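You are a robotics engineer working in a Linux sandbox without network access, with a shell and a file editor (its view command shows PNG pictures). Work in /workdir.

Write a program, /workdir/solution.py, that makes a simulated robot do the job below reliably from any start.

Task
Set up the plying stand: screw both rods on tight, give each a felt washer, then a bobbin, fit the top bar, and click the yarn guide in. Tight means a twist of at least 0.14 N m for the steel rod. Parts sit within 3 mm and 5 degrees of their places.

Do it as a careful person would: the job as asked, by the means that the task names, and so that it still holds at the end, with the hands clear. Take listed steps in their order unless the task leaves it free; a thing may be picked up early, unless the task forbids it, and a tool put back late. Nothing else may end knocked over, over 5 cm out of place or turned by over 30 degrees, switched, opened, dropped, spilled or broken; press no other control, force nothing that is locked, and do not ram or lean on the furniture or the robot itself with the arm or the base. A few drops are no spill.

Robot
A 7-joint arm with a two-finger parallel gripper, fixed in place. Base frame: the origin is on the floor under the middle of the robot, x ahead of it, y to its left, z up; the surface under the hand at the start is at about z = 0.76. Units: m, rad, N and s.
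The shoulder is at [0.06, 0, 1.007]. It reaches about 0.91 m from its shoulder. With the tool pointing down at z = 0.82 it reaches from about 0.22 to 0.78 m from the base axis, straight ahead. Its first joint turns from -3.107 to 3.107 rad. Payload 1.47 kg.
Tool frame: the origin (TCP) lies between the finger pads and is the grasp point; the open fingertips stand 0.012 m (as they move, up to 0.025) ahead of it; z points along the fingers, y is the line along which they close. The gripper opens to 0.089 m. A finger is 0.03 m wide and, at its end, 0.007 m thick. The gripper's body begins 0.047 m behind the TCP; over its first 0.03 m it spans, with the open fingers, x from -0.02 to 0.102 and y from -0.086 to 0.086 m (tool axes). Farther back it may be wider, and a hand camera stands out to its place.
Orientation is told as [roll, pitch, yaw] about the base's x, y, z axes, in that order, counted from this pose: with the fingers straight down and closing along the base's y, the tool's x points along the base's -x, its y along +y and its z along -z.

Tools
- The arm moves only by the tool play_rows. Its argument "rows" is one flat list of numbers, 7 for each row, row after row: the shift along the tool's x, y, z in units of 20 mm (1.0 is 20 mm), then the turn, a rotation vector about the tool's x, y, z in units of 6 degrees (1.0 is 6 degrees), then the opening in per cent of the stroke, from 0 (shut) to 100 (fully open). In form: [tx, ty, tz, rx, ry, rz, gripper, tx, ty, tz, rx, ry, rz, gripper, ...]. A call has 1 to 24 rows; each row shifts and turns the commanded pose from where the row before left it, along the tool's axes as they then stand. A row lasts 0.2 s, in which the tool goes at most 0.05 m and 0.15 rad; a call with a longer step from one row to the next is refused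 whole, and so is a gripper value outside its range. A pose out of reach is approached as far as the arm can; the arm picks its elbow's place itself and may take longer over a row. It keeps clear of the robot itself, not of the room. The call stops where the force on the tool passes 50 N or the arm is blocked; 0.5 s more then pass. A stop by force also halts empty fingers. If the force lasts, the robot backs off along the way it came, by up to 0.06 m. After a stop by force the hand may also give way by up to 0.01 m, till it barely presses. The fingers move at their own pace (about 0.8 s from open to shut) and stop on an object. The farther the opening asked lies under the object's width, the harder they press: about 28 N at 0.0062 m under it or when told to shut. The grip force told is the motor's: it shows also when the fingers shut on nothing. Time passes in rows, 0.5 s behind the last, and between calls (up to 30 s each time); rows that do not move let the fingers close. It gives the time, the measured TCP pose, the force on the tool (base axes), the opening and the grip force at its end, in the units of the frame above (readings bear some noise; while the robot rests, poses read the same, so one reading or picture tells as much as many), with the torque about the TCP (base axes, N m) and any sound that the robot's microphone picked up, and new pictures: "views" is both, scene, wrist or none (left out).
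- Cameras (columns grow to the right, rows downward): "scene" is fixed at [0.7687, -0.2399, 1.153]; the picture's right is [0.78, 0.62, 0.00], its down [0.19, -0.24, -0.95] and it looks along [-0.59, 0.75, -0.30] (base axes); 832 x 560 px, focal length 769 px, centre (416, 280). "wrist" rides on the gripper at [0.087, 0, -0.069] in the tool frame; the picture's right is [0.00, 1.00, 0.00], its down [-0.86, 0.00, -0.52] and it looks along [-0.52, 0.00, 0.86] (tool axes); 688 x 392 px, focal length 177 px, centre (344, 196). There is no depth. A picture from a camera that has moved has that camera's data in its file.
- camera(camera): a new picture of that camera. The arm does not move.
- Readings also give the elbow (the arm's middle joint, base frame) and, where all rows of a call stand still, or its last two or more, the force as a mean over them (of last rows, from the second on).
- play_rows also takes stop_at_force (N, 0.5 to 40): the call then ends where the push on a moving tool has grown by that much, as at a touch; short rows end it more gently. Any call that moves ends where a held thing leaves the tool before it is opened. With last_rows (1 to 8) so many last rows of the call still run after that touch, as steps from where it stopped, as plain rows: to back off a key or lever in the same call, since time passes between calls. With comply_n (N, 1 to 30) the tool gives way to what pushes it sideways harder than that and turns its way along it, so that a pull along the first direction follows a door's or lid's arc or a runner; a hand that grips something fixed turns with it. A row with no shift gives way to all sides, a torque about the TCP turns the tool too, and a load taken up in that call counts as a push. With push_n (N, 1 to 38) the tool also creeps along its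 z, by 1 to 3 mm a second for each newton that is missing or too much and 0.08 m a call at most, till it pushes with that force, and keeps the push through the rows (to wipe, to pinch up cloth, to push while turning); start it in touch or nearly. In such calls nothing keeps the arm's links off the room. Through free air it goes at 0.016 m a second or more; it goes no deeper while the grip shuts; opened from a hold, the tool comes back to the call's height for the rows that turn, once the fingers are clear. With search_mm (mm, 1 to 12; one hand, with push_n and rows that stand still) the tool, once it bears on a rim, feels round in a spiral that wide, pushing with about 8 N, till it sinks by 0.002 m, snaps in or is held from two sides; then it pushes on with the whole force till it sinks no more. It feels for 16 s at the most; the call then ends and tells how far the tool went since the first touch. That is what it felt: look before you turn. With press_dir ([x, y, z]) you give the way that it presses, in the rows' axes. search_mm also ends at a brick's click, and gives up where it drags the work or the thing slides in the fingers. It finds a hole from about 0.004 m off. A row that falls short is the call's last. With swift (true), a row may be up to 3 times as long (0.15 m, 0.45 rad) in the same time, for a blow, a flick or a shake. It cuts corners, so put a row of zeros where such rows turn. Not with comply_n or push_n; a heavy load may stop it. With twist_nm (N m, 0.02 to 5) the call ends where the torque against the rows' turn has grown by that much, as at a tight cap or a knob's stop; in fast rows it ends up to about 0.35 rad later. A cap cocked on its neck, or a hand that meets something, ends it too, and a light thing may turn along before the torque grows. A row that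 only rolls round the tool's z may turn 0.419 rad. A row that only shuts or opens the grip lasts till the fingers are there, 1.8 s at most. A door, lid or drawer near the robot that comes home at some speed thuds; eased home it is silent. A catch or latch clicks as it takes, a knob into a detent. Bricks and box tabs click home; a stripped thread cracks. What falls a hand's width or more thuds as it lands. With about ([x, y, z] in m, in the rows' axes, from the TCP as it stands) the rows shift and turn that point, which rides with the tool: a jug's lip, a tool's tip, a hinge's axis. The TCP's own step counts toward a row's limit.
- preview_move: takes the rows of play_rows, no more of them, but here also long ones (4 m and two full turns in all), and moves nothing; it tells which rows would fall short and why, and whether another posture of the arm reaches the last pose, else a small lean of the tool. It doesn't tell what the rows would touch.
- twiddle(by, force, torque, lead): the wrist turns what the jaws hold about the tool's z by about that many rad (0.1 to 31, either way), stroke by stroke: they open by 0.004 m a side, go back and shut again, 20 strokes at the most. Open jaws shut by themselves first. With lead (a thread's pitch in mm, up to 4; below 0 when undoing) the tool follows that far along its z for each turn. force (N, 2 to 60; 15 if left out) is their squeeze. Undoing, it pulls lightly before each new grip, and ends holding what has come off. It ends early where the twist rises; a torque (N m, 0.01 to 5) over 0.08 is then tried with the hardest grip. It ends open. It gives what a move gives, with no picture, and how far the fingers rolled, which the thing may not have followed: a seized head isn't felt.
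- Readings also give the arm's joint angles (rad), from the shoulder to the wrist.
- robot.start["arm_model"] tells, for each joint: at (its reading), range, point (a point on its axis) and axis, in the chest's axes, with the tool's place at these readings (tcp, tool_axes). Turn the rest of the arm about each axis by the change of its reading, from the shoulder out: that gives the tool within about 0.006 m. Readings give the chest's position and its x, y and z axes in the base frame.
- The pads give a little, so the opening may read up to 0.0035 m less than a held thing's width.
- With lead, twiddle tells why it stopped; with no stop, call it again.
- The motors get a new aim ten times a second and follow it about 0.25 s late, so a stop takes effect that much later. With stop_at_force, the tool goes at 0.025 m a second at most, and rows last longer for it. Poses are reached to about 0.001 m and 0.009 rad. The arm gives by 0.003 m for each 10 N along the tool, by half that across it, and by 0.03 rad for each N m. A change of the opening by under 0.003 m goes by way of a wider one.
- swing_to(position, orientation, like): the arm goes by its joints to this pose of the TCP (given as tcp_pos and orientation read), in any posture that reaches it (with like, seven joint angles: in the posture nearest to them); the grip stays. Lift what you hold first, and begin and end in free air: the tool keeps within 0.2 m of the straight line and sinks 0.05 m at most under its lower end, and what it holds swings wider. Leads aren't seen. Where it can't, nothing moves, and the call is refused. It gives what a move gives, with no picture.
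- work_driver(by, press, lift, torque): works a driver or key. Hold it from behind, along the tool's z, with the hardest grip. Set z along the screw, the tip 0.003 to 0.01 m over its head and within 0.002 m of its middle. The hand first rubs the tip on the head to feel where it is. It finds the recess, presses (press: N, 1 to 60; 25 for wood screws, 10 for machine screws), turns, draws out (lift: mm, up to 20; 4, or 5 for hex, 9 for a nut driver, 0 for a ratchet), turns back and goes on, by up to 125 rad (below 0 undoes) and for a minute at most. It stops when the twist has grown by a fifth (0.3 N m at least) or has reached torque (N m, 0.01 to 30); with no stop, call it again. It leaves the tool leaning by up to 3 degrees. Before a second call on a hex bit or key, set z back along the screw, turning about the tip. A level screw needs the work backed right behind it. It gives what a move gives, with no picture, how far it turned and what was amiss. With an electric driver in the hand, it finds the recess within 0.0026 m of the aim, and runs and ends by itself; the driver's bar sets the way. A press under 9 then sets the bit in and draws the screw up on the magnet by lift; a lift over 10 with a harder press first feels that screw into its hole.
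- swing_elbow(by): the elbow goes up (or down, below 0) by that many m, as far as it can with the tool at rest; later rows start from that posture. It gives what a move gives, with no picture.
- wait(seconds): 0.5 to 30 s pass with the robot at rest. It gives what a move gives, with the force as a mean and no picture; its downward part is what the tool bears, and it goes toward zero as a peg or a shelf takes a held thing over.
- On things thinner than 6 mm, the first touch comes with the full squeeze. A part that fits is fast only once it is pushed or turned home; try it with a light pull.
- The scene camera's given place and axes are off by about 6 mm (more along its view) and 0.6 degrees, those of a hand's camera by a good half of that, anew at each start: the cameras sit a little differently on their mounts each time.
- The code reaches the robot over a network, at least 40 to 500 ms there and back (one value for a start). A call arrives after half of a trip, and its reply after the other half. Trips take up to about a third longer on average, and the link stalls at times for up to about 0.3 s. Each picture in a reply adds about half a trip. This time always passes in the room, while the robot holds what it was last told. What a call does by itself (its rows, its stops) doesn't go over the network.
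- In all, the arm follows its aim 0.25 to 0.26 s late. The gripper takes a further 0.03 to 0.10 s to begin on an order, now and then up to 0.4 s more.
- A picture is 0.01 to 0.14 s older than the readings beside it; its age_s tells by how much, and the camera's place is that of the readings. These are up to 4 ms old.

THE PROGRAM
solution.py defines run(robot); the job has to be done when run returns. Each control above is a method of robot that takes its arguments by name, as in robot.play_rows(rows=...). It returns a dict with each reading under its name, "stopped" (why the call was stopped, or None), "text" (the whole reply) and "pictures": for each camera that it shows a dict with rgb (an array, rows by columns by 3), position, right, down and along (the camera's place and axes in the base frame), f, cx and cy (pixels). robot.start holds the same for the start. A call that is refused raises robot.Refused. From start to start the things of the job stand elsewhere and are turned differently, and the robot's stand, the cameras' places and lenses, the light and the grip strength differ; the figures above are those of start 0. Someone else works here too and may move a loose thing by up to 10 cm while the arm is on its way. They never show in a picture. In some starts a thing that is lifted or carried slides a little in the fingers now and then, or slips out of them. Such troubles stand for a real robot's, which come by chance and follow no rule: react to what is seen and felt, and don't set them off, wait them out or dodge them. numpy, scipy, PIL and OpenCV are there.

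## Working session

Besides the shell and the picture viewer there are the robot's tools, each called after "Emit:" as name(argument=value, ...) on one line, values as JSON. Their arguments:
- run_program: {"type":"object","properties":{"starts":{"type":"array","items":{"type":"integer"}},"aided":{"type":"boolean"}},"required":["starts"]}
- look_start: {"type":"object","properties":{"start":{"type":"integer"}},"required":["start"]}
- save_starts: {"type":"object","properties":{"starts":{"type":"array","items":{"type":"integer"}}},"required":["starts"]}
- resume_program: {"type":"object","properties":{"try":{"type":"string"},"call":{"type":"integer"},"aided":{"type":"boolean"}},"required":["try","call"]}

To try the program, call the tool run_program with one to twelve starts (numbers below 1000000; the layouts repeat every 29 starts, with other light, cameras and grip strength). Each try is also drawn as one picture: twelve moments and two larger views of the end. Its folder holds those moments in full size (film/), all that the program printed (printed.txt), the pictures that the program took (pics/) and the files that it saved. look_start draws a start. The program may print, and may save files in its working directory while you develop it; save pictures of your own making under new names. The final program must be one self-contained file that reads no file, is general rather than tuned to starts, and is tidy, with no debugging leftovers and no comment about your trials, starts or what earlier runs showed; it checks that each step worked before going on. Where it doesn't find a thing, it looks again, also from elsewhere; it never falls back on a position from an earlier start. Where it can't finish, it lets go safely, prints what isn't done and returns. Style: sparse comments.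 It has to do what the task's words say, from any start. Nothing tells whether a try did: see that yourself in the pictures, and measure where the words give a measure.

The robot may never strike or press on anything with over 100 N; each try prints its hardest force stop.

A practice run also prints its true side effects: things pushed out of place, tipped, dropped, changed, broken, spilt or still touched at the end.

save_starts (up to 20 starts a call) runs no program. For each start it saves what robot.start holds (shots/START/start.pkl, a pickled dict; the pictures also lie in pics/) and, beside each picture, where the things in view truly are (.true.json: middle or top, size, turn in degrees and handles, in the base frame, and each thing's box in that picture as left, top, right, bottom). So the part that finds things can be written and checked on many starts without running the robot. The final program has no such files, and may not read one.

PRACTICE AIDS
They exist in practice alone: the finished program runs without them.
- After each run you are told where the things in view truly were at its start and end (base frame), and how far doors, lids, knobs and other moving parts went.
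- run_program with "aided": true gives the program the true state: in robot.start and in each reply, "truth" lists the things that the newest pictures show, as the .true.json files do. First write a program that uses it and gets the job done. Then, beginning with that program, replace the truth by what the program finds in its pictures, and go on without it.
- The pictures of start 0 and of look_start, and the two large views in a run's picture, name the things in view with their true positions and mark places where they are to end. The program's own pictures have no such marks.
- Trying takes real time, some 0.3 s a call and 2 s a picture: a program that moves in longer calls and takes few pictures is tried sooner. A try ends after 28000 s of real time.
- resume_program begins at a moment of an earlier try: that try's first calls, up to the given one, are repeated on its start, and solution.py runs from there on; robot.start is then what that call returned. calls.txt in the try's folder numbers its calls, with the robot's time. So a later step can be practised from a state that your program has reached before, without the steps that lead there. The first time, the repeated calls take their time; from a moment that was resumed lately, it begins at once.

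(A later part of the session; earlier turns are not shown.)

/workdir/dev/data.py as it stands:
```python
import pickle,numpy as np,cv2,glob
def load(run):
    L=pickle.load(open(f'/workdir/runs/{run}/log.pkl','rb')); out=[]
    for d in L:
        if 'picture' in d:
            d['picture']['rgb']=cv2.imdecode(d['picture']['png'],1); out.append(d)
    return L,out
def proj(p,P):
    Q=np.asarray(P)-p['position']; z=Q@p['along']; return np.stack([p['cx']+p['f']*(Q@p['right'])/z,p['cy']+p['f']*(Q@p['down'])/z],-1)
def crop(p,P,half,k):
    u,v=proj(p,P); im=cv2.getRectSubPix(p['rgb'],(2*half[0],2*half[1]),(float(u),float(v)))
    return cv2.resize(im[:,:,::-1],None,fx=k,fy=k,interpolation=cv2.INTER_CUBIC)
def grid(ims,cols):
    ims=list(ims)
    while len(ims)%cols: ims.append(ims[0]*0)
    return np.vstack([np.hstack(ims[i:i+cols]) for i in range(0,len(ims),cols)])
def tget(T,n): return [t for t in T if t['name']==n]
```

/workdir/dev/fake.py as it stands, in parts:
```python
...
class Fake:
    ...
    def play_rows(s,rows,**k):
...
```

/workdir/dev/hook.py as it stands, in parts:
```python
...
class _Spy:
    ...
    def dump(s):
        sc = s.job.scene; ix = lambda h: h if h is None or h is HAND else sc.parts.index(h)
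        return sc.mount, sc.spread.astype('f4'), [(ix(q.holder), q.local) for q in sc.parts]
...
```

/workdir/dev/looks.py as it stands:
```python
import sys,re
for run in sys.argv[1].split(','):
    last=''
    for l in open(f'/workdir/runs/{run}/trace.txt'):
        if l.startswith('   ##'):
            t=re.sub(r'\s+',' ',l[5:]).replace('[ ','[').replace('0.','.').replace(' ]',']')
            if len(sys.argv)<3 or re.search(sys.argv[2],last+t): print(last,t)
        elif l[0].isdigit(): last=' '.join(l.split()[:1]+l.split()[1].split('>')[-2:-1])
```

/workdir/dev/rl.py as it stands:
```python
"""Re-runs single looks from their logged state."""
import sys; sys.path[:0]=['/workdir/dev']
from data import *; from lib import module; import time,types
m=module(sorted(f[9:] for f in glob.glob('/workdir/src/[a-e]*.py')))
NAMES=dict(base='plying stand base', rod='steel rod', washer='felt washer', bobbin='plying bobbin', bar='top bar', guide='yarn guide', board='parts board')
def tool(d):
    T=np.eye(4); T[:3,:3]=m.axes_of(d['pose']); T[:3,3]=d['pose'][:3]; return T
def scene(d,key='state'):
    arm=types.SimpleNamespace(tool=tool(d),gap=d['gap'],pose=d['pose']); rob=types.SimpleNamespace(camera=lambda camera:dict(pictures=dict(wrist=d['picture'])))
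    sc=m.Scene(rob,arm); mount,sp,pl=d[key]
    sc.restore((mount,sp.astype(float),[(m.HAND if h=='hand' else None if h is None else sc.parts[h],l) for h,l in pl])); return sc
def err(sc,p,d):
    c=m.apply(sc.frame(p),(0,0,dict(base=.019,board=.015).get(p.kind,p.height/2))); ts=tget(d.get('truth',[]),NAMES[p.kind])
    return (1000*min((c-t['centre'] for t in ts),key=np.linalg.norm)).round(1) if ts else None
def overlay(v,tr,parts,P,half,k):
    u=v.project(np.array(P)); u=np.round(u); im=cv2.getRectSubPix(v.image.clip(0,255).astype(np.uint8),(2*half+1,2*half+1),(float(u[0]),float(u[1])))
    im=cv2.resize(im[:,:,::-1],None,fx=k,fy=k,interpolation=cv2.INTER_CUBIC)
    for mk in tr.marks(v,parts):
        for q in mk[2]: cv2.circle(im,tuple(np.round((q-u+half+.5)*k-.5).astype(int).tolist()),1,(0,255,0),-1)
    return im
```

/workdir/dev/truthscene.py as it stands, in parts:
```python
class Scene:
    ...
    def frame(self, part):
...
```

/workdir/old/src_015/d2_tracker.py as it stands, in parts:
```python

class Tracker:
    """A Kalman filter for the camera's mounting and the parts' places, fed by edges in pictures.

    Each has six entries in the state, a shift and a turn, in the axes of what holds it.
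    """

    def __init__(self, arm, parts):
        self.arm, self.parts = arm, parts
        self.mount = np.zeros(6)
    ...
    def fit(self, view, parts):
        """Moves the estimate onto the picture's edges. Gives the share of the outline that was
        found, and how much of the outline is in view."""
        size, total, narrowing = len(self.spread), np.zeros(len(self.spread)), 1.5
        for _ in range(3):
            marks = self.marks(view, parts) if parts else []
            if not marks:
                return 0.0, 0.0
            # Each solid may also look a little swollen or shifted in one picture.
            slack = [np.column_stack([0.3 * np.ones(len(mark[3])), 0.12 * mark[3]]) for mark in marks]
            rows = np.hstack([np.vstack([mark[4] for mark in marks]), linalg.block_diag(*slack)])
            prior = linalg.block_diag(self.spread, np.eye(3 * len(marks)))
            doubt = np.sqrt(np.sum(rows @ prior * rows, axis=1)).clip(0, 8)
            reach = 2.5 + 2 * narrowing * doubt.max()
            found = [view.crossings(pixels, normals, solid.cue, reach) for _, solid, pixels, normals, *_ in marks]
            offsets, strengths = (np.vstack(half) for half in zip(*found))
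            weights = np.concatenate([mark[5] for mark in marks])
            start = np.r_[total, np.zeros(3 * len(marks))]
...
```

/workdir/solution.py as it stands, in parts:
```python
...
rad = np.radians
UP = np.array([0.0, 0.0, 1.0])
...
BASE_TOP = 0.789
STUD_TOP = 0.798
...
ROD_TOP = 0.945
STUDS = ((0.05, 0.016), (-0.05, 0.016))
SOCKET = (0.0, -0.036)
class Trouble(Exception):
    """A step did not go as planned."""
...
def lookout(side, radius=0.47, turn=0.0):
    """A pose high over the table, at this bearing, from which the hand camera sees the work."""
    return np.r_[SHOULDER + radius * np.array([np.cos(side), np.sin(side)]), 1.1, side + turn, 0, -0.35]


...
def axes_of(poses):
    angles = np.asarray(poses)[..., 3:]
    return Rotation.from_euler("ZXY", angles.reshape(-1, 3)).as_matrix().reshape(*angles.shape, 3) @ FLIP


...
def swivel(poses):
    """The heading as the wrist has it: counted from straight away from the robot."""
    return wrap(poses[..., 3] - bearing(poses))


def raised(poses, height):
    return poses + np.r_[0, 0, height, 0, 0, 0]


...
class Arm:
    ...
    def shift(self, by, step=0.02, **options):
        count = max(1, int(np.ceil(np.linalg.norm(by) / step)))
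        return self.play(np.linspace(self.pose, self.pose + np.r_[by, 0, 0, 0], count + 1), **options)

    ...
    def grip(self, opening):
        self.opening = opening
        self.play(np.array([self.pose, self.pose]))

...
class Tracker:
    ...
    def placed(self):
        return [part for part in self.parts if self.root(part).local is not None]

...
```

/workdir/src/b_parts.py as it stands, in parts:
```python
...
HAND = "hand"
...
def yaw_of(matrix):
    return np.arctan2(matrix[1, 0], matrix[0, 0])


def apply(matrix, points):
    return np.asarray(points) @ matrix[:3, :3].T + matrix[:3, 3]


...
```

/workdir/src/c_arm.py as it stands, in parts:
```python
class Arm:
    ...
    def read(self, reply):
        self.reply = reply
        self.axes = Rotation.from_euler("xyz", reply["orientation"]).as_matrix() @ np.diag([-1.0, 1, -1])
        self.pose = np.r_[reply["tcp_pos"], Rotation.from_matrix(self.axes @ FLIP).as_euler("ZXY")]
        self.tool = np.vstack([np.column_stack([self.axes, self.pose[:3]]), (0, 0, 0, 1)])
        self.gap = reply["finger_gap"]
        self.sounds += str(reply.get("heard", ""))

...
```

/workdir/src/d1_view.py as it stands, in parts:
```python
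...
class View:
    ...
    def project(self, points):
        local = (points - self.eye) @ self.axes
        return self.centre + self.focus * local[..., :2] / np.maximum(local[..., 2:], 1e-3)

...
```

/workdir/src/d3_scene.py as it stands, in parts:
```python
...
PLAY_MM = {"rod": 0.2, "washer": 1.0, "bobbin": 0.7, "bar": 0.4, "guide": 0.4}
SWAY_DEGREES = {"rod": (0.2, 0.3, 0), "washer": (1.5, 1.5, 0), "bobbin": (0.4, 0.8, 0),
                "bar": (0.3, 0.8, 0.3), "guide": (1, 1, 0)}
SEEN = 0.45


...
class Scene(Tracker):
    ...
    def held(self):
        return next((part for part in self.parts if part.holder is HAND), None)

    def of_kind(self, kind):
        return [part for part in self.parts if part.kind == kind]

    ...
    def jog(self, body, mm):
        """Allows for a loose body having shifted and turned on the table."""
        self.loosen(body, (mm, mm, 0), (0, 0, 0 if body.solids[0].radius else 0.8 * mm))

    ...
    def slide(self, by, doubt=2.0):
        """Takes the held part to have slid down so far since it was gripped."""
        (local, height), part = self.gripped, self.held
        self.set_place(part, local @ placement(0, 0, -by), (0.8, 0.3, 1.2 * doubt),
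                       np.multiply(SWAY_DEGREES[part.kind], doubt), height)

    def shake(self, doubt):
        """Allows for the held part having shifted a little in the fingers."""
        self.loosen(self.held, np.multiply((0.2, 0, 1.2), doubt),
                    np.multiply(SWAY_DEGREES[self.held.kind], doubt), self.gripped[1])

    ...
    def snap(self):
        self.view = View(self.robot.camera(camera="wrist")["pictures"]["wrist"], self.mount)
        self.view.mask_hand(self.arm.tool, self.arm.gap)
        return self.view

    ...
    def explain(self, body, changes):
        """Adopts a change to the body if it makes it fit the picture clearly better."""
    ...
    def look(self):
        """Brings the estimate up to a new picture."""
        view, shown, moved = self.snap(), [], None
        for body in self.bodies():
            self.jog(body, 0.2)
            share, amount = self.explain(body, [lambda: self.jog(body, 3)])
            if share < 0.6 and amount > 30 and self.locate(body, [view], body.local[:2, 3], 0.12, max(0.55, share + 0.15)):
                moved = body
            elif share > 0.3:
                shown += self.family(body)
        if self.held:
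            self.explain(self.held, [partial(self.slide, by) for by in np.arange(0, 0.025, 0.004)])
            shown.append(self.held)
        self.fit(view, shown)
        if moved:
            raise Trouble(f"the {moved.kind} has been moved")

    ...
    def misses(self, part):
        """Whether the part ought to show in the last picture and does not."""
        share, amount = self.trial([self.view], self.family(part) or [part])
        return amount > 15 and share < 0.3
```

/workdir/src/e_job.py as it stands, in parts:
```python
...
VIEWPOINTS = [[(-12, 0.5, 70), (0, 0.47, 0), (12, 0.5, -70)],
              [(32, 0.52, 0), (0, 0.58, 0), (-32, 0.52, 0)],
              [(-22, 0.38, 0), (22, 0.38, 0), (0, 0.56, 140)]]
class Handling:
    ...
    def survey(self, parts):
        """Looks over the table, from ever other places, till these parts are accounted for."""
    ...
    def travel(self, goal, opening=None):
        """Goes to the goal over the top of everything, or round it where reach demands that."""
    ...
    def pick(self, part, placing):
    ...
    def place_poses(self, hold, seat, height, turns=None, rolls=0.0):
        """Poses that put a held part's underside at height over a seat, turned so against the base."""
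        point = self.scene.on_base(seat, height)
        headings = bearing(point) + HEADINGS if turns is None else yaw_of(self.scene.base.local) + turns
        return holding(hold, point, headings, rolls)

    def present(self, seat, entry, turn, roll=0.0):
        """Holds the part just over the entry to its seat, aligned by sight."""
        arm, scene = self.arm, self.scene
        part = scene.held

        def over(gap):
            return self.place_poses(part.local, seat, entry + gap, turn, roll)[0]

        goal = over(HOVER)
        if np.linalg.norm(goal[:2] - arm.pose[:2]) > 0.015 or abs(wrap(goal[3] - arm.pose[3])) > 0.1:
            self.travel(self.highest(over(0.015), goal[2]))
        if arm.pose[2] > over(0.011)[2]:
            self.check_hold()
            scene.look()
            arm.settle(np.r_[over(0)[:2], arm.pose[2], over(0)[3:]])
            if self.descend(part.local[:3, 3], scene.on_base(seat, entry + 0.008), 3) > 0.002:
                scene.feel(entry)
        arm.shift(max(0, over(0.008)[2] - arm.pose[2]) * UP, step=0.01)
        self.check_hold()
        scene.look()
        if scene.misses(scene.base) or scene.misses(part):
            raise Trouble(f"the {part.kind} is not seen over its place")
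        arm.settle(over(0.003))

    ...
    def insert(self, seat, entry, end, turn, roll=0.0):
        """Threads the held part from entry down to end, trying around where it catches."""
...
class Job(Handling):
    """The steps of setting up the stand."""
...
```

```bash
cd /workdir; first(){ grep -m1 -E "^[0-9]+ \S*$2" runs/$1/trace.txt | cut -d' ' -f1; }; python3 - <<'E'
import pickle
for r in (32,37,38):
    L=pickle.load(open(f'/workdir/runs/016_start{r}/log.pkl','rb')); print('==',r); k=0
    for d in L:
        if 'fit_guide' in d['stack'] or k:
            k+=1
            if k>(34 if r==37 else 22): break
            g=[t for t in d.get('truth',[]) if t['name']=='yarn guide']
            print(d['n'],'>'.join(d['stack'][-3:-1]),d.get('tcp_pos',''),d.get('orientation',''),d.get('ft_force',''),d.get('finger_gap',''),d.get('heard',''),(d.get('stopped') or '')[:30],*[(t['centre'],t['yaw']) for t in g if 'picture' in d])
E
```

```text
== 32
422 pick>reach_round [0.4711, 0.5242, 1.0081] [-0.002, 0.529, -2.133] [-0.6, -0.5, -1.0] 0.0363  
423 pick>reach_round [0.5305, 0.3101, 0.9082] [0.002, -0.168, -2.255] [-0.3, -0.6, -0.3] 0.0308  
424 travel>settle [0.5292, 0.3107, 0.9084] [-0.002, -0.174, -2.253] [-0.3, 0.1, -0.2] 0.0308  
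425 pick>reach_round       ([0.53, 0.312, 0.81], -39.0)
426 reach_round>settle [0.529, 0.3094, 0.9085] [-0.002, -0.174, -2.253] [-0.2, 0.2, 0.5] 0.0308  
427 reach_round>descend [0.5296, 0.311, 0.8513] [-0.002, -0.174, -2.253] [0.5, -0.1, -0.2] 0.0308  
428 pick>reach_round       ([0.53, 0.312, 0.81], -39.0)
429 pick>reach_round [0.5292, 0.3094, 0.8505] [-0.002, -0.174, -2.253] [0.5, 0.3, -0.7] 0.0308  
430 pick>shut [0.5293, 0.3095, 0.8507] [-0.002, -0.174, -2.253] [-0.4, 0.1, 0.0] 0.0193  
431 fit>pick [0.5289, 0.3092, 0.8809] [-0.002, -0.174, -2.253] [-0.8, -0.6, 0.2] 0.0193  
432 fit>pick       ([0.531, 0.311, 0.84], -39.0)
433 insert>present [0.5296, 0.31, 1.0645] [-0.002, -0.174, -2.253] [-0.6, -0.2, 0.9] 0.0193  
434 insert>present [0.5173, 0.5041, 0.9107] [-0.002, -0.174, 2.585] [-0.6, -0.8, -0.1] 0.0188  
435 travel>settle [0.5168, 0.5052, 0.9102] [-0.002, -0.174, 2.585] [-0.1, -0.5, -1.2] 0.0188  
436 insert>present       ([0.519, 0.504, 0.87], -135.0)
437 present>settle [0.5185, 0.5056, 0.9102] [0.012, -0.184, 2.581] [0.5, 0.0, -0.3] 0.0188  
438 present>descend [0.5169, 0.505, 0.8824] [0.014, -0.183, 2.581] [0.1, -0.1, 0.5] 0.0188  
439 insert>present [0.5177, 0.504, 0.8843] [0.012, -0.183, 2.582] [-0.3, -0.7, -0.1] 0.0188  
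440 insert>present       ([0.519, 0.502, 0.844], -135.0)
441 present>settle [0.5179, 0.5046, 0.878] [0.007, -0.19, 2.582] [1.3, 0.6, -0.3] 0.0188  
442 lower>descend [0.5176, 0.5046, 0.8749] [0.009, -0.19, 2.583] [0.8, 0.1, 0.2] 0.0188  stopped in row 3: the force on
443 lower>descend [0.5177, 0.5049, 0.861] [0.01, -0.184, 2.583] [-0.9, -2.8, 0.6] 0.0188 snap stopped in row 4: the force on
== 37
547 pick>reach_round [0.3603, 0.3869, 1.0051] [0.003, 0.014, 2.412] [-0.5, -0.2, -0.1] 0.036  
548 pick>reach_round [0.4411, 0.202, 0.91] [-0.004, 0.171, -2.69] [1.2, -0.2, -0.1] 0.0312  
549 travel>settle [0.4426, 0.2029, 0.908] [-0.004, 0.171, -2.69] [-0.6, -0.1, 0.0] 0.0312  
550 pick>reach_round       ([0.441, 0.202, 0.81], -64.0)
551 reach_round>settle [0.4426, 0.2029, 0.9082] [-0.004, 0.171, -2.69] [0.0, -0.2, 0.3] 0.0312  
552 reach_round>descend [0.4432, 0.2026, 0.8509] [-0.004, 0.171, -2.69] [-0.4, -0.2, 0.7] 0.0312  
553 pick>reach_round       ([0.441, 0.202, 0.81], -64.0)
554 pick>shut [0.4432, 0.2023, 0.8508] [-0.004, 0.171, -2.69] [0.5, -0.1, -1.1] 0.0195  
555 fit>pick [0.4428, 0.203, 0.8811] [-0.004, 0.171, -2.69] [-0.8, -1.0, -0.5] 0.0195  
556 fit>pick       ([0.441, 0.202, 0.84], -64.0)
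557 insert>present [0.443, 0.2039, 1.0828] [-0.004, 0.169, -2.69] [0.0, -1.0, -0.5] 0.0195  
558 insert>present [0.3234, 0.3458, 0.9265] [0.015, 0.274, -2.3] [0.0, -0.6, -0.2] 0.0195  
559 travel>settle [0.324, 0.3514, 0.927] [0.015, 0.272, -2.299] [0.0, 0.8, 0.1] 0.0195  
560 insert>present       ([0.326, 0.353, 0.886], -42.0)
561 present>settle [0.3244, 0.3513, 0.9272] [0.017, 0.256, -2.293] [-0.5, -0.6, 0.6] 0.0195  
562 present>descend [0.3246, 0.352, 0.8984] [0.017, 0.256, -2.293] [0.0, 0.4, 0.1] 0.0195  
563 insert>present [0.3244, 0.3519, 0.8987] [0.017, 0.256, -2.293] [0.7, -0.2, -0.4] 0.0195  
564 insert>present       ([0.326, 0.353, 0.858], -42.0)
565 present>settle [0.3249, 0.3511, 0.8942] [0.017, 0.256, -2.293] [-0.2, 0.1, 0.5] 0.0195  
566 lower>descend [0.3243, 0.3517, 0.8762] [0.017, 0.256, -2.293] [0.1, -0.4, -0.3] 0.0195  
567 fit_guide [0.326, 0.3536, 0.8757] [0.014, 0.267, -2.295] [-0.3, -0.7, 9.2] 0.0195  
568 fit_guide>release [0.3258, 0.3532, 0.8755] [0.014, 0.265, -2.295] [0.0, 0.4, -0.3] 0.031  
569 recover>survey [0.324, 0.3548, 1.0025] [0.018, 0.26, -2.294] [0.0, 0.1, 0.1] 0.031  
570 recover>survey [0.4787, 0.2717, 1.1014] [0.003, 0.358, -1.339] [-0.2, 0.3, -0.8] 0.031  
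571 travel>settle [0.4784, 0.2729, 1.1003] [0.003, 0.347, -1.342] [0.0, -0.2, 1.0] 0.031  
572 recover       ([0.285, 0.305, 0.778], -42.0)
573 recover>survey [0.3921, 0.3326, 1.1007] [-0.007, 0.349, -2.356] [0.1, 0.6, 0.0] 0.031  
574 travel>settle [0.3914, 0.3339, 1.0999] [0.0, 0.345, -2.351] [0.7, 0.0, 0.2] 0.031  
575 recover       ([0.285, 0.305, 0.778], -42.0)
576 recover>survey [0.3322, 0.4197, 1.1003] [-0.012, 0.354, 2.91] [-0.8, 0.2, -0.7] 0.031  
577 travel>settle [0.3306, 0.4205, 1.1] [0.002, 0.351, 2.916] [0.7, 0.3, 0.7] 0.031  
578 recover       ([0.285, 0.305, 0.778], -42.0)
579 pick>reach_round [0.3257, 0.3509, 0.9192] [0.0, 0.176, -2.298] [-0.5, -0.1, 0.0] 0.031  
580 travel>settle [0.3244, 0.3507, 0.9187] [0.0, 0.176, -2.298] [1.2, 0.5, -0.4] 0.031  
== 38
499 pick>reach_round [0.3787, 0.4698, 1.0071] [-0.002, 0.0, -2.632] [-0.3, -0.5, -0.2] 0.0361  
500 pick>reach_round [0.4763, 0.1374, 0.9051] [0.003, -0.173, -2.457] [0.1, -0.2, 0.1] 0.0311  
501 travel>settle [0.4776, 0.1387, 0.9084] [0.003, -0.171, -2.457] [0.0, -0.4, 0.0] 0.0311  
502 pick>reach_round       ([0.479, 0.14, 0.81], -51.0)
503 reach_round>settle [0.4777, 0.1386, 0.9086] [0.003, -0.173, -2.457] [0.0, 0.1, 0.9] 0.0311  
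504 reach_round>descend [0.4772, 0.1372, 0.8509] [0.003, -0.175, -2.457] [-0.1, 0.4, -0.8] 0.0311  
505 pick>reach_round       ([0.479, 0.14, 0.81], -51.0)
506 pick>shut [0.4777, 0.1377, 0.8511] [0.003, -0.175, -2.457] [-0.3, 0.3, 0.2] 0.0194  
507 fit>pick [0.4776, 0.1379, 0.881] [0.002, -0.175, -2.457] [0.1, 0.0, -0.5] 0.0194  
508 fit>pick       ([0.479, 0.14, 0.84], -51.0)
509 insert>present [0.4757, 0.1386, 1.0691] [0.002, -0.178, -2.457] [0.1, -0.1, -0.9] 0.0194  
510 insert>present [0.4035, 0.4272, 1.0509] [0.021, -0.173, 2.075] [-0.1, -0.3, -3.4] 0.0 thud stopped in row 17: the held th
511 recover [0.4045, 0.4273, 1.056] [0.007, -0.176, 2.078] [-0.9, 0.3, -0.2] 0.0304  
512 recover>survey [0.5176, 0.2043, 1.1007] [-0.002, 0.351, -1.499] [0.4, 0.2, 0.2] 0.0304  
513 travel>settle [0.5168, 0.2038, 1.1003] [-0.002, 0.351, -1.499] [1.0, 0.0, -0.2] 0.0304  
514 recover       ([0.54, 0.208, 0.787], 9.0)
515 recover>survey [0.4403, 0.2775, 1.1002] [-0.002, 0.353, -2.513] [0.0, -0.2, 0.5] 0.0304  
516 travel>settle [0.44, 0.2766, 1.1004] [-0.002, 0.353, -2.513] [0.5, 0.2, 0.5] 0.0304  
517 recover       ([0.54, 0.208, 0.787], 9.0)
518 recover>survey [0.3944, 0.3714, 1.1002] [0.005, 0.349, 2.757] [-0.6, 0.6, 0.2] 0.0304  
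519 travel>settle [0.3944, 0.3715, 1.1006] [-0.002, 0.351, 2.757] [0.8, 0.1, 0.2] 0.0304  
520 recover       ([0.54, 0.208, 0.787], 9.0)
```

```bash
cd /workdir; cat > dev/held.py <<'E'
"""True slide of held parts in the tool frame, and the estimate's error, per look."""
import sys,pickle,glob,numpy as np; sys.path[:0]=['/workdir/dev']
from rl import *
for run in sorted(sum((glob.glob(f'/workdir/runs/{a}*') for a in sys.argv[1:]),[])):
    L=pickle.load(open(run+'/log.pkl','rb')); out=[]; ref=None; prev=None
    for d in L:
        if 'after' not in d: continue
        sc=scene(d,'after'); p=sc.held
        if not p: prev=d; ref=None; continue
        T=tool(d); c=m.apply(sc.frame(p),(0,0,p.height/2)); ts=tget(d['truth'],NAMES[p.kind])
        if not ts: continue
        t=min(ts,key=lambda t:np.linalg.norm(c-t['centre']))
        if ref is None:
            t0=min(tget(prev['truth'],NAMES[p.kind]),key=lambda u:np.linalg.norm(np.subtract(u['centre'],t['centre'])))
            g=[e for e in L if e['n']<d['n'] and 'shut' in e['stack']][-1]; ref=m.apply(np.linalg.inv(tool(L[L.index(g)+1])),t0['centre'])
        s=(m.apply(np.linalg.inv(T),t['centre'])-ref)@p.local[:3,:3]*1000; e=(c-t['centre'])*1000
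        if np.abs(s).max()>2.6 or np.linalg.norm(e[:2])>1.8 or abs(e[2])>3: out.append('%d %s slid%s err%s'%(d['n'],p.kind[:3],s.round().astype(int).tolist(),e.round().astype(int).tolist()))
    print(run[-11:],len(out),'; '.join(out[:9]).replace(', ',','))
E
sed -i 's/L\[L.index(g)+1\]/[e for e in L if e["n"]==g["n"]+1][0]/' dev/held.py; OMP_NUM_THREADS=1 python3 dev/held.py 016
```

```text
016_start11 0 
016_start26 0 
016_start30 0 
016_start32 23 151 rod slid[0,-1,-3] err[0,0,3]; 155 rod slid[0,-1,-3] err[0,0,2]; 234 was slid[0,3,1] err[-1,-1,-4]; 258 was slid[0,0,1] err[-1,-2,-3]; 262 was slid[0,-1,0] err[-2,1,-3]; 266 was slid[0,-1,0] err[-2,1,-3]; 271 was slid[0,-1,0] err[-2,1,-3]; 276 was slid[-1,-1,1] err[-1,1,-4]; 281 was slid[0,0,0] err[-2,1,-3]
016_start33 3 198 was slid[0,0,4] err[1,0,-1]; 202 was slid[0,0,3] err[1,-1,0]; 225 was slid[0,-1,0] err[2,-1,0]
016_start34 2 426 was slid[1,-1,1] err[2,0,-2]; 430 was slid[0,-1,1] err[2,0,-2]
016_start36 3 101 rod slid[0,0,0] err[0,1,-13]; 106 rod slid[0,0,0] err[1,0,-9]; 110 rod slid[0,0,0] err[1,0,-8]
016_start37 3 556 gui slid[0,-1,0] err[-4,-1,-16]; 560 gui slid[1,0,0] err[-2,-2,-15]; 564 gui slid[1,0,0] err[-2,-2,-15]
016_start38 9 234 rod slid[1,1,-15] err[0,1,-4]; 239 rod slid[1,0,-15] err[1,0,-4]; 243 rod slid[0,1,-16] err[1,0,-4]; 248 rod slid[-1,1,-16] err[0,0,1]; 435 bob slid[0,0,-16] err[1,0,-1]; 440 bob slid[0,0,-19] err[0,0,-1]; 444 bob slid[0,0,-19] err[0,0,-1]; 490 bar slid[0,0,-3] err[0,-1,0]; 494 bar slid[0,0,-3] err[0,0,0]
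016_start39 0 
016_start41 8 205 was slid[0,0,0] err[-2,-1,-2]; 210 was slid[0,-1,1] err[-2,0,-3]; 220 was slid[0,-1,1] err[-2,0,-3]; 225 was slid[0,0,0] err[-2,-1,-3]; 230 was slid[0,0,1] err[-2,-1,-3]; 235 was slid[0,-1,1] err[-3,0,-3]; 240 was slid[0,-1,1] err[-2,-1,-4]; 247 was slid[0,-1,0] err[-2,0,-3]
016_start42 0 
```

```bash
cd /workdir; cat > dev/ov.py <<'E'
"""ov.py run:n[:half] ... : overlays of the estimate after those looks, round the held part (or the TCP)."""
import sys; sys.path[:0]=['/workdir/dev']
from rl import *
ims=[]
for a in sys.argv[1:]:
    run,n,*h=a.split(':'); L,P=load(run); d=[d for d in P if d['n']==int(n)][0]; sc=scene(d,'after' if 'after' in d else 'state'); v=sc.snap(); p=sc.held
    half=int(h[0]) if h else 50
    c=m.apply(sc.frame(p),(0,0,min(p.height/2,.04) if p.kind!='rod' else .01)) if p else d['pose'][:3]
    im=cv2.resize(overlay(v,sc,sc.placed(),c,half,200/half),(400,400)); cv2.putText(im,a[-16:],(4,16),0,.5,(0,255,255),1); ims.append(im)
cv2.imwrite('/workdir/v/ov.png',grid(ims,min(3,len(ims))))
E
OMP_NUM_THREADS=1 python3 dev/ov.py 016_start41:200 016_start41:205 016_start32:234 016_start32:262 016_start37:556:70 016_start36:101:30; python3 dev/looks.py 016_start41 was | head -12;  python3 dev/looks.py 016_start37 guide | head -5; python3 dev/looks.py 016_start32 was | head -12
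```

```text
191 reach_round  base .79 [.4 -. -.] washer .89 [.6 -.7 .4] 
194 reach_round  base .76 [.4 -.1 -.] washer .75 [.6 -.6 .3] 
197 pick  base .79 [.3 . -.] washerH .65 [.4 -1.7 -1.] moved [-.8 .3 1.2] 
201 present  base .87 [.5 -. -.] rod .69 [.2 -.2 -.1] washerH .71 [-1. -1. -2.2] moved [-.3 .5 .3] 
205 present  base .86 [.3 -.1 -.] rod .70 [.1 -.3 -.1] washerH .73 [-1.5 -1.1 -1.8] moved [-.4 . .2] 
210 present  base .85 [.6 .2 -.] rod .69 [.3 .1 -.1] washerH .72 [-2. -.5 -3.1] moved [-.1 -. .6] 
215 present  base .85 [.8 .1 -.] rod .67 [.5 -.1 -.1] washerH .73 [-1.2 -1. -2.5] moved [-.1 . .5] 
220 present  base .84 [.6 .3 -.] rod .67 [.4 .2 -.1] washerH .72 [-2.2 -.4 -2.9] moved [-.1 -. -.7] 
225 present  base .84 [.5 .2 -.] rod .64 [.2 . -.1] washerH .72 [-1.8 -1.3 -2.7] moved [-.1 . .5] 
230 present  base .86 [.6 -. -.] rod .68 [.4 -.1 -.1] washerH .73 [-2.4 -1.3 -3.4] moved [-. . .] 
235 present  base .85 [.2 .1 -.] rod .67 [-. -.1 -.1] washerH .72 [-2.5 -.3 -2.6] moved [-. -. -.5] 
240 present  base .86 [.4 . -.] rod .67 [.2 -.1 -.1] washerH .73 [-2.4 -.8 -3.5] moved [-.1 . .5] 
550 reach_round  base .65 [-.2 .5 .] guide .77 [-.4 -. .] 
553 reach_round  base .63 [. .5 .] guide .67 [-.2 -.1 .] 
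556 pick  base .62 [-.1 .5 .] guideH .77 [-4.3 -1.3 -16.] moved [-11.2 -1. 14.4] 
560 present  base .75 [.2 .5 .] guideH .84 [-2. -2. -15.1] moved [1.1 -.3 -1.1] 
564 present  base .79 [.2 .5 .] guideH .00 [-2.1 -2.2 -15.4] moved [. -. -.] 
223 reach_round  base .17 [.5 -. .] washer .89 [1. .3 .2] 
226 reach_round  base .16 [.5 -. .] washer .84 [.9 .5 .2] 
230 pick  base .21 [.5 -.1 .] washerH .83 [.5 .7 -.2] moved [-.3 -.8 .3] 
234 present  base .75 [.9 -.6 .] rod .57 [.8 .4 -.3] washerH .72 [-.7 -1. -3.7] moved [-2. 1.1 2.1] 
238 present  base .75 [.8 -.5 .] rod .51 [.8 .5 -.3] washerH .70 [-.7 -.4 -2.7] moved [.3 . -.1] 
243 present  base .75 [.8 -.5 .] rod .58 [.7 .4 -.2] washerH .71 [-1. . -2.9] moved [.1 .1 -.] 
247 check_seat  base .79 [.5 -.7 .] rod .00 [.4 .2 -.2] washer .88 [.1 -.5 .1] 
251 reach_round  base .60 [.4 -.4 .] washer .79 [.7 -.5 .3] 
254 reach_round  base .52 [.4 -.4 .] washer .60 [.8 -.4 .1] 
258 pick  base .61 [.5 -.2 .] washerH .61 [-.5 -1.9 -3.3] moved [-2.4 .5 2.4] 
262 present  base .69 [.8 -.5 .] rod .61 [.6 -.5 -.1] washerH .81 [-2. 1.2 -3.3] moved [-.3 -.4 .8] 
266 present  base .70 [.8 -.6 .] rod .63 [.5 -.5 -.1] washerH .78 [-2. 1.4 -3.3] moved [-.1 -.1 -.2] Traceback (most recent call last):
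  File "/workdir/dev/ov.py", line 6, in <module>
    run,n,*h=a.split(':'); L,P=load(run); d=[d for d in P if d['n']==int(n)][0]; sc=scene(d,'after' if 'after' in d else 'state'); v=sc.snap(); p=sc.held
                                            ~~~~~~~~~~~~~~~~~~~~~~~~~~~~~~~~^^^
IndexError: list index out of range
```

```bash
cd /workdir; OMP_NUM_THREADS=1 python3 dev/ov.py 016_start41:197 016_start41:205 016_start32:230 016_start32:262 016_start37:556:70 016_start36:101:30
```

```text
(no output)
```

View /workdir/v/ov.png

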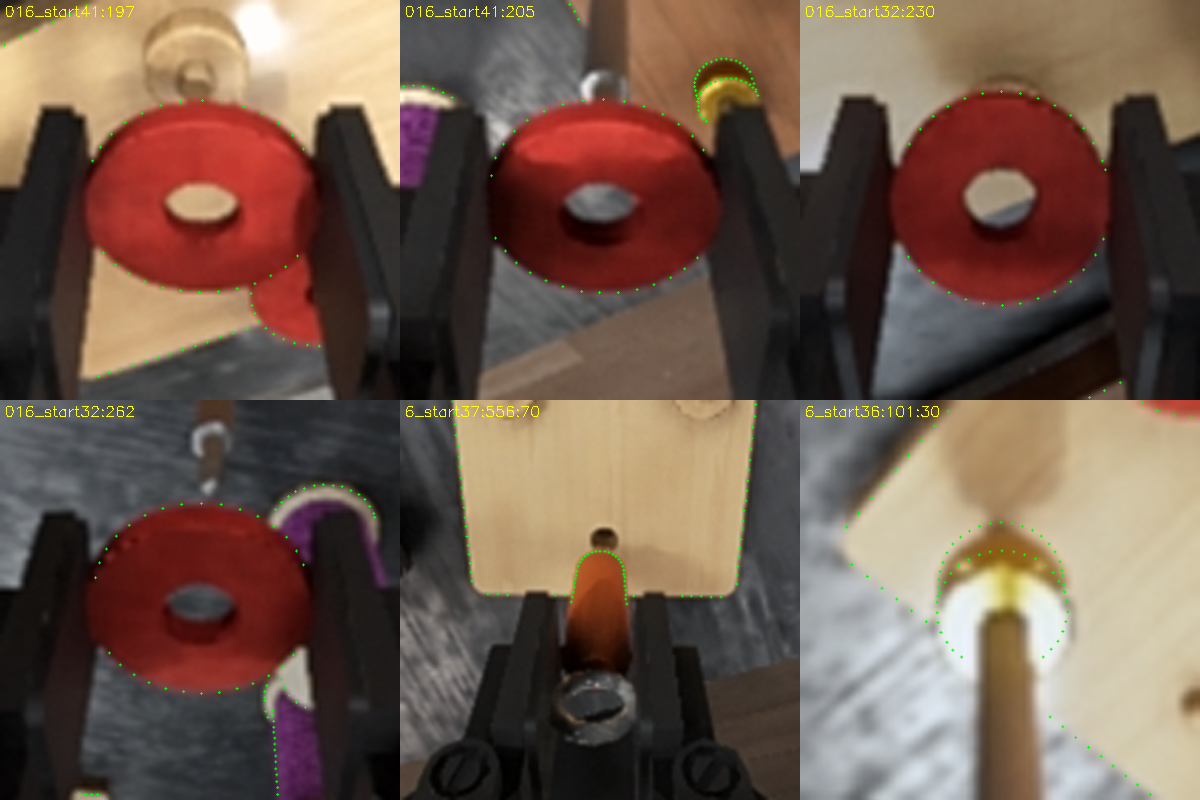

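```bash
cd /workdir; cat > /tmp/r1.py <<'E'
import sys; sys.path[:0]=['/workdir/dev']
from rl import *
ims=[]
for run in ['016_start32','015_start2','016_start30','016_start33','016_start11','016_start26']:
    L,P=load(run); ds=[d for d in P if 'after' in d and scene(d,'after').held and scene(d,'after').held.kind=='guide'][:2]
    for d in ds:
        sc=scene(d,'after'); p=sc.held; c=m.apply(sc.frame(p),(0,0,.0815)); v=sc.snap(); u=v.project(c)
        im=cv2.getRectSubPix(d['picture']['rgb'],(75,75),(float(u[0]),float(u[1]))); im=cv2.resize((255*(im[:,:,::-1]/255.)**.7).astype('u1'),None,fx=4,fy=4,interpolation=cv2.INTER_CUBIC)
        t=tget(d['truth'],'yarn guide'); tw=(t[0]['yaw']-np.degrees(m.yaw_of(sc.frame(p)))-90+90)%180-90 if t else 999
        cv2.putText(im,'%s:%d %.0f g%.1f'%(run[-7:],d['n'],tw,d['gap']*1000),(4,16),0,.5,(0,255,255),1); ims.append(im)
cv2.imwrite('/workdir/v/ov.png',grid(ims,4))
E
OMP_NUM_THREADS=1 python3 /tmp/r1.py; grep -A12 '"yarn guide"' start0/pics/000_scene.true.json 2>/dev/null | head -30; ls start0/pics shots/0/pics
```

```text
shots/0/pics:
000_scene.json
000_scene.png
000_scene.true.json
000_wrist.json
000_wrist.png
000_wrist.true.json

start0/pics:
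000_scene.json
000_scene.png
000_wrist.json
000_wrist.png
```

View /workdir/v/ov.png

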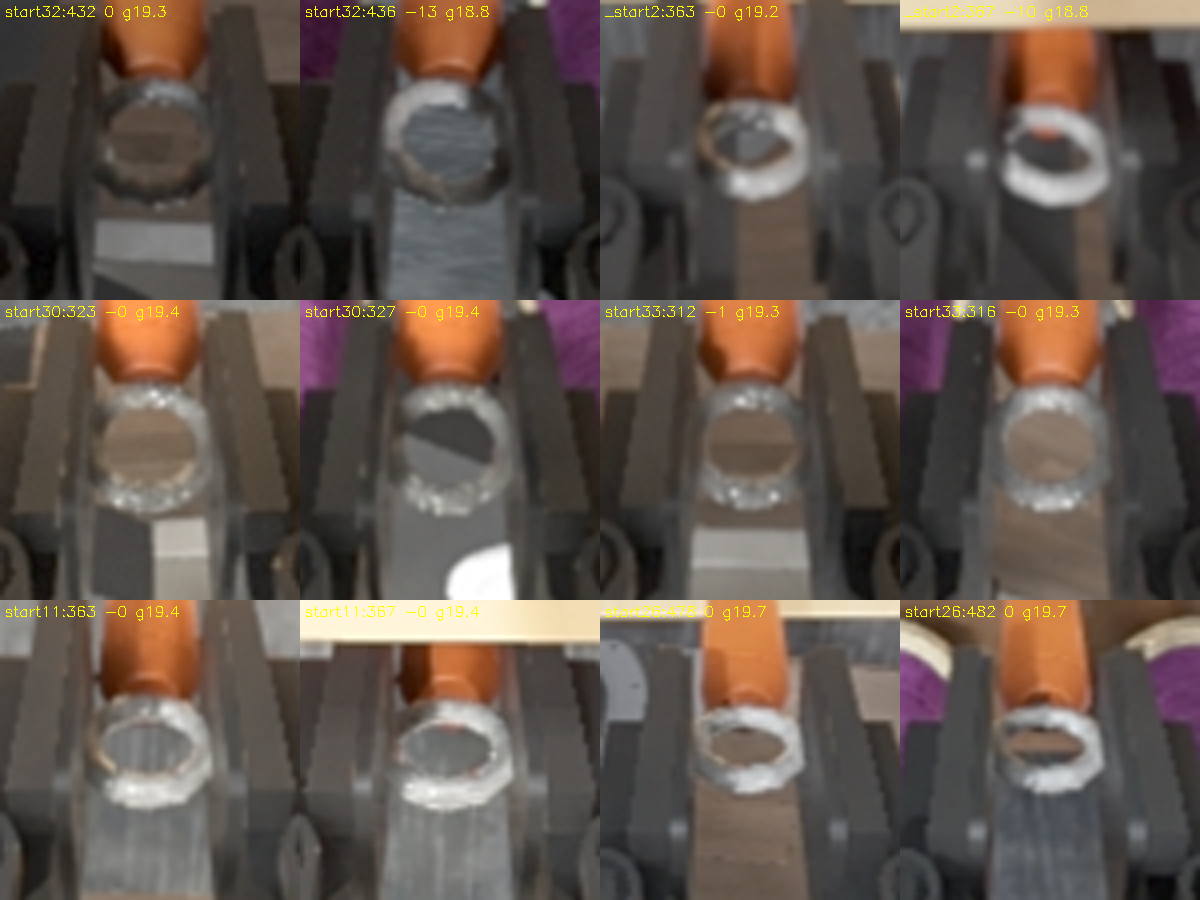

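```bash
cd /workdir; cat > dev/heldset.py <<'E'
"""Collects the looks taken with a part in the hand, by episode."""
import sys,pickle,glob,numpy as np; sys.path[:0]=['/workdir/dev']
from rl import *
E=[]
for run in sorted(sum((glob.glob(f'/workdir/runs/{a}*') for a in sys.argv[1:]),[])):
    L=pickle.load(open(run+'/log.pkl','rb')); ep=None; lowered=False
    for d in L:
        lowered|='lower' in d['stack']
        if 'after' not in d: continue
        sc=scene(d); p=sc.held
        if not p: ep=None; continue
        if 'pick' in d['stack']: ep=dict(run=run[-11:],kind=p.kind,looks=[]); E.append(ep); lowered=False
        if ep and len(ep['looks'])<6: ep['looks'].append({k:d[k] for k in ('n','pose','gap','state','after','truth','picture')}|dict(lowered=lowered)); lowered=False
pickle.dump(E,open('/tmp/held.pkl','wb'))
for kind in ('rod','washer','bobbin','bar','guide'):
    D=[]
    for ep in E:
        if ep['kind']!=kind: continue
        p=scene(ep['looks'][0]).held; nom=p.local
        for d in ep['looks'][:3]:
            F=tool(d)@nom; c=m.apply(F,(0,0,p.height/2)); ts=tget(d['truth'],NAMES[kind])
            if ts: D.append(min((np.subtract(t['centre'],c)@F[:3,:3]*1000 for t in ts),key=np.linalg.norm))
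    D=np.array(D); ok=np.abs(D[:,2])<2.5; print(kind,len(D),'mean',D[ok].mean(0).round(2),'sd',D[ok].std(0).round(2),'max',np.abs(D[ok]).max(0).round(1),'slid',D[~ok].round().astype(int).tolist())
E
OMP_NUM_THREADS=1 python3 dev/heldset.py 014 015 016
```

```text
rod 102 mean [-0.06 -0.01 -0.06] sd [0.63 0.32 0.6 ] max [2.1 0.9 2.4] slid [[-1, 0, -3], [-1, 0, -3], [1, 0, -15], [1, 0, -15], [0, 0, -16]]
washer 102 mean [ 0.06 -0.    0.22] sd [0.62 0.33 0.55] max [1.9 0.7 2. ] slid [[0, 0, 4], [0, 0, 3]]
bobbin 97 mean [ 0.13 -0.02  0.24] sd [0.59 0.37 0.39] max [1.6 1.  1.3] slid [[-1, 0, -6], [-1, 0, -6], [1, -1, -16], [1, -1, -18], [0, 0, -19]]
bar 48 mean [ 0.11 -0.08  0.11] sd [0.5  0.31 0.38] max [1.1 0.7 0.8] slid [[0, 1, -3], [0, 0, -3], [0, 0, -3], [0, 0, -3]]
guide 43 mean [-0.01 -0.1  -0.17] sd [0.5  0.41 0.42] max [1.2 0.9 1.3] slid []
```

```bash
cd /workdir; cat > dev/heldeval.py <<'E'
"""Replays the held episodes with the current source; errors against the truth."""
import sys,pickle,numpy as np; sys.path[:0]=['/workdir/dev']
from rl import *
E=pickle.load(open('/tmp/held.pkl','rb')); exec(sys.argv[1].replace('\\n','\n'),m.__dict__) if len(sys.argv)>1 else 0
R={}; bad=[]
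H=dict(rod=.127,washer=.003,bobbin=.096,bar=.009,guide=.0815)
for ep in E:
    sc=scene(ep['looks'][0]); p=sc.held; sc.gripped=(p.local,H[p.kind]); sc.slide(0,1)
    for i,d in enumerate(ep['looks'][:4]):
        sc.arm.tool,sc.arm.gap,sc.arm.pose=tool(d),d['gap'],d['pose']; sc.robot.camera=lambda camera:dict(pictures=dict(wrist=d['picture']))
        if d['lowered']: sc.jog(sc.base,.7); sc.shake(.4)
        try: sc.look()
        except m.Trouble: pass
        e=err(sc,p,d)
        if i==0: sc.shake(.7)
        if e is not None and i:
            b=err(sc,sc.base,d); tilt=np.degrees(np.arccos(min(1,p.local[:3,2]@sc.gripped[0][:3,2])))
            R.setdefault(p.kind,[]).append((np.linalg.norm(e[:2]),abs(e[2]),tilt))
            if np.linalg.norm(e[:2])>1.8 or abs(e[2])>3: bad.append('%s:%d %s%s'%(ep['run'][-7:],d['n'],p.kind[:3],e.round().astype(int).tolist()))
for k,v in R.items():
    v=np.array(v); print(k,len(v),'rms',np.sqrt((v**2).mean(0)).round(2),'max',v.max(0).round(1))
print(len(bad),' '.join(bad[:14]).replace(', ',','))
E
python3 - <<'E'
f='/workdir/src/d2_tracker.py'; s=open(f).read()
s=s.replace('''[np.column_stack([0.3 * np.ones(len(mark[3])), 0.12 * mark[3]]) for mark in marks]''','''[np.column_stack([np.full(len(normals), SWELL if part.holder is HAND else 0.3), 0.12 * normals])
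                     for part, _, _, normals, *_ in marks]''').replace('class Tracker:','SWELL = 0.3\n\n\nclass Tracker:',1)
open(f,'w').write(s)
f='/workdir/src/d3_scene.py'; s=open(f).read()
s=s.replace('(0.8, 0.3, 1.2 * doubt)','(DX, 0.3, DZ * doubt ** DP)').replace('SEEN = 0.45','SEEN = 0.45\nDX, DZ, DP = 0.8, 1.2, 1')
open(f,'w').write(s)
E
export OMP_NUM_THREADS=1; (time python3 dev/heldeval.py > /tmp/e0 2>&1) 2>&1 | grep real & python3 dev/heldeval.py "SWELL=1.2;DX,DZ,DP=.5,.7,1.8;SWAY_DEGREES['guide']=(.5,.5,0)" > /tmp/e1 2>&1; wait; cat /tmp/e0 /tmp/e1
```

```text
real	0m2.292s
Traceback (most recent call last):
  File "/workdir/dev/heldeval.py", line 12, in <module>
    try: sc.look()
         ~~~~~~~^^
  File "/tmp/devsol_5108.py", line 803, in look
    view, shown, moved = self.snap(), [], None
                         ~~~~~~~~~^^
  File "/tmp/devsol_5108.py", line 749, in snap
    self.view = View(self.robot.camera(camera="wrist")["pictures"]["wrist"], self.mount)
                ~~~~^^^^^^^^^^^^^^^^^^^^^^^^^^^^^^^^^^^^^^^^^^^^^^^^^^^^^^^^^^^^^^^^^^^^
  File "/tmp/devsol_5108.py", line 424, in __init__
    image = picture["rgb"].astype(np.float32)
            ~~~~~~~^^^^^^^
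KeyError: 'rgb'
Traceback (most recent call last):
  File "/workdir/dev/heldeval.py", line 12, in <module>
    try: sc.look()
         ~~~~~~~^^
  File "/tmp/devsol_5107.py", line 803, in look
    view, shown, moved = self.snap(), [], None
                         ~~~~~~~~~^^
  File "/tmp/devsol_5107.py", line 749, in snap
    self.view = View(self.robot.camera(camera="wrist")["pictures"]["wrist"], self.mount)
                ~~~~^^^^^^^^^^^^^^^^^^^^^^^^^^^^^^^^^^^^^^^^^^^^^^^^^^^^^^^^^^^^^^^^^^^^
  File "/tmp/devsol_5107.py", line 424, in __init__
    image = picture["rgb"].astype(np.float32)
            ~~~~~~~^^^^^^^
KeyError: 'rgb'
```

```bash
cd /workdir; sed -i "s/sc.robot.camera=lambda camera:dict(pictures=dict(wrist=d\['picture'\]))/sc.robot.camera=lambda camera:dict(pictures=dict(wrist=dict(d['picture'],rgb=cv2.imdecode(d['picture']['png'],1))))/" dev/heldeval.py
export OMP_NUM_THREADS=1; (time python3 dev/heldeval.py > /tmp/e0 2>&1) 2>&1 | grep real & python3 dev/heldeval.py "SWELL=1.2;DX,DZ,DP=.5,.7,1.8;SWAY_DEGREES['guide']=(.5,.5,0)" > /tmp/e1 2>&1; wait; cat /tmp/e0 /tmp/e1
```

```text
real	3m34.119s
rod 71 rms [0.62 2.1  0.45] max [1.5 9.1 1.6]
washer 76 rms [1.24 1.6  3.38] max [2.4 3.7 7.6]
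bobbin 64 rms [0.74 0.48 0.6 ] max [1.6 1.5 1.3]
bar 33 rms [0.52 0.5  0.48] max [0.9 1.2 1.1]
guide 29 rms [1.03 4.04 1.49] max [ 3.  15.4  5.2]
19 start11:319 was[-2,-1,-2] start21:334 was[-1,0,-4] start22:131 rod[-1,0,3] start32:234 was[-1,-1,-4] start32:262 was[-2,1,-3] start32:266 was[-2,1,-3] start32:271 was[-2,1,-3] start33:225 was[2,-1,0] start34:426 was[2,0,-2] start34:430 was[2,0,-2] start36:106 rod[1,0,-9] start36:110 rod[1,0,-8] start36:115 rod[2,0,-8] start37:560 gui[-2,-2,-15]
rod 71 rms [0.76 2.93 0.6 ] max [ 2.5 11.9  2.3]
washer 76 rms [0.74 0.98 4.05] max [1.8 3.  6.9]
bobbin 64 rms [0.79 0.59 0.75] max [1.6 1.8 1.6]
bar 33 rms [0.52 0.55 0.54] max [0.9 1.3 1.4]
guide 29 rms [0.66 0.57 0.42] max [1.3 1.4 0.7]
10 start22:131 rod[-1,0,3] start11:278 was[-2,-1,-1] start32:151 rod[-1,0,4] start32:155 rod[-1,0,3] start36:106 rod[2,0,-12] start36:110 rod[2,0,-11] start36:115 rod[2,0,-12] start38:239 rod[2,0,-7] start38:243 rod[1,1,-7] start38:248 rod[1,0,-6]
```

```bash
cd /workdir; python3 - <<'E'
f='/workdir/src/d3_scene.py'; s=open(f).read()
s=s.replace('''            self.explain(self.held, [partial(self.slide, by) for by in np.arange(0, 0.025, 0.004)])
''','''            # How far a rod has slid hardly shows from above; that is left to touch.
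            slides = [0] if self.held.kind == "rod" else np.arange(0, 0.025, 0.004)
            self.explain(self.held, [partial(self.slide, by) for by in slides])
''')
open(f,'w').write(s)
E
export OMP_NUM_THREADS=1; python3 dev/heldeval.py "SWELL=1.2;DX,DZ,DP=.5,.7,1.8;SWAY_DEGREES.update(guide=(.5,.5,0),washer=(.4,.4,0),bobbin=(.3,.5,0))" > /tmp/e0 2>&1 & python3 dev/heldeval.py "SWELL=2;DX,DZ,DP=.4,.7,1.8;SWAY_DEGREES.update(guide=(.4,.4,0),washer=(.2,.2,0),bobbin=(.2,.3,0),rod=(.15,.2,0),bar=(.3,.4,.3))" > /tmp/e1 2>&1; wait; cat /tmp/e0 /tmp/e1
```

```text
rod 71 rms [0.63 1.56 0.33] max [1.9 6.1 1.3]
washer 76 rms [0.82 0.89 1.31] max [2.1 2.2 3.4]
bobbin 64 rms [0.81 0.73 0.72] max [1.6 2.6 1.5]
bar 33 rms [0.52 0.55 0.54] max [0.9 1.3 1.4]
guide 29 rms [0.66 0.57 0.42] max [1.3 1.4 0.7]
9 start11:283 was[-1,-2,-2] start11:287 was[-2,-1,-2] start22:131 rod[-1,0,3] start11:278 was[-2,-1,-1] start32:151 rod[-1,0,4] start32:155 rod[-1,0,3] start38:239 rod[-1,-1,6] start38:243 rod[-1,0,6] start38:248 rod[-2,0,6]
rod 71 rms [0.62 1.42 0.24] max [1.7 5.2 0.9]
washer 76 rms [0.81 0.87 0.43] max [2.  2.2 1.4]
bobbin 64 rms [0.83 0.74 0.61] max [1.6 2.5 1.3]
bar 33 rms [0.53 0.49 0.42] max [0.9 1.2 0.9]
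guide 29 rms [0.64 0.59 0.38] max [1.3 1.4 0.7]
9 start11:283 was[-1,-2,-2] start11:287 was[-2,-1,-1] start22:131 rod[-1,-1,4] start11:278 was[-2,-1,-1] start32:151 rod[-1,0,4] start32:155 rod[-1,0,4] start38:239 rod[-1,-1,4] start38:243 rod[-1,0,4] start38:248 rod[-2,0,5]
```

```bash
cd /workdir; python3 - <<'E'
def sub(f,a,b):
    s=open(f).read(); assert s.count(a)==1,(f,a,s.count(a)); open(f,'w').write(s.replace(a,b))
D2,D3,J='src/d2_tracker.py','src/d3_scene.py','src/e_job.py'
sub(D2,'SWELL = 0.3\n\n\n',''); sub(D2,'SWELL if','1.5 if')
sub(D3,'\nDX, DZ, DP = 0.8, 1.2, 1',''); sub(D3,'(DX, 0.3, DZ * doubt ** DP)','(0.5, 0.3, 0.6 * doubt ** 2)')
sub(D3,'''{"rod": (0.2, 0.3, 0), "washer": (1.5, 1.5, 0), "bobbin": (0.4, 0.8, 0),
                "bar": (0.3, 0.8, 0.3), "guide": (1, 1, 0)}''','''{"rod": (0.2, 0.25, 0), "washer": (0.3, 0.3, 0), "bobbin": (0.3, 0.5, 0),
                "bar": (0.3, 0.6, 0.3), "guide": (0.5, 0.5, 0)}''')
sub(J,'''        if scene.misses(scene.base) or scene.misses(part):
            raise Trouble(f"the {part.kind} is not seen over its place")''','''        if scene.misses(scene.base):
            raise Trouble("the base is not where it was")''')
E
cat > dev/x_drop.py <<'E'

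def _run(robot):
    job = Job(robot); sc, arm = job.scene, job.arm
    job.survey(sc.parts[:5])
    rng = np.random.default_rng(int(abs(job.side)*1e6))
    def drop(goal):
        play = arm.play; n = [0]
        def p2(path, **o):
            n[0] += 1
            if n[0] == 2:
                k = int(rng.integers(1, max(2, len(path)-3))); ax = axes_of(path); back = ax[:-1].transpose(0, 2, 1)
                rows = np.column_stack([np.einsum("nij,nj->ni", back, np.diff(path[:, :3], axis=0))/.02, Rotation.from_matrix(back@ax[1:]).as_rotvec()/rad(6), 100.*(np.arange(1, len(path)) >= k)])[:k+3][-24:]
                arm.read(robot.play_rows(rows=rows.ravel().tolist())); arm.opening = .089; raise Trouble('dropped')
            return play(path, **o)
        arm.play = p2
        try: job.travel(goal)
        except Trouble: pass
        arm.play = play; part = sc.held; part.holder = part.local = None
        for a, r, t in VIEWPOINTS[0]:
            job.travel(lookout(job.side+rad(a), r, rad(t))); sc.snap(); robot.log[-1]['dropped'] = part.kind
        sc.view = None; robot.camera(camera='scene')
    for kind, seat, z in [('guide', SOCKET, BASE_TOP), ('rod', STUDS[0], STUD_TOP), ('washer', STUDS[0], ROD_TOP), ('bobbin', STUDS[1], ROD_TOP), ('bar', (0, .016), ROD_TOP), ('rod', STUDS[1], STUD_TOP)]:
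        try:
            part = [p for p in sc.of_kind(kind) if p.local is not None][0]
            job.pick(part, lambda g: 1)
            P = job.place_poses(part.local, seat, z+.035); goal = P[np.abs(swivel(P)).argmin()]
            if kind == 'guide':
                turn = goal[3]-yaw_of(sc.base.local)
                job.insert(SOCKET, BASE_TOP, BASE_TOP-.016, turn)
                print('guide off by %.0f: %r' % ((np.degrees(turn) % 180)-90, arm.sounds))
                arm.shift(.03*UP, step=.005); goal = raised(job.source, .1)
            drop(goal)
        except (Trouble, robot.Refused, IndexError) as e:
            print(kind, e)
            if sc.held: break
            arm.grip(.06)
E
cat src/[a-e]*.py dev/hook.py dev/x_drop.py > solution.py; python3 -m py_compile solution.py
```

```text
(no output)
```

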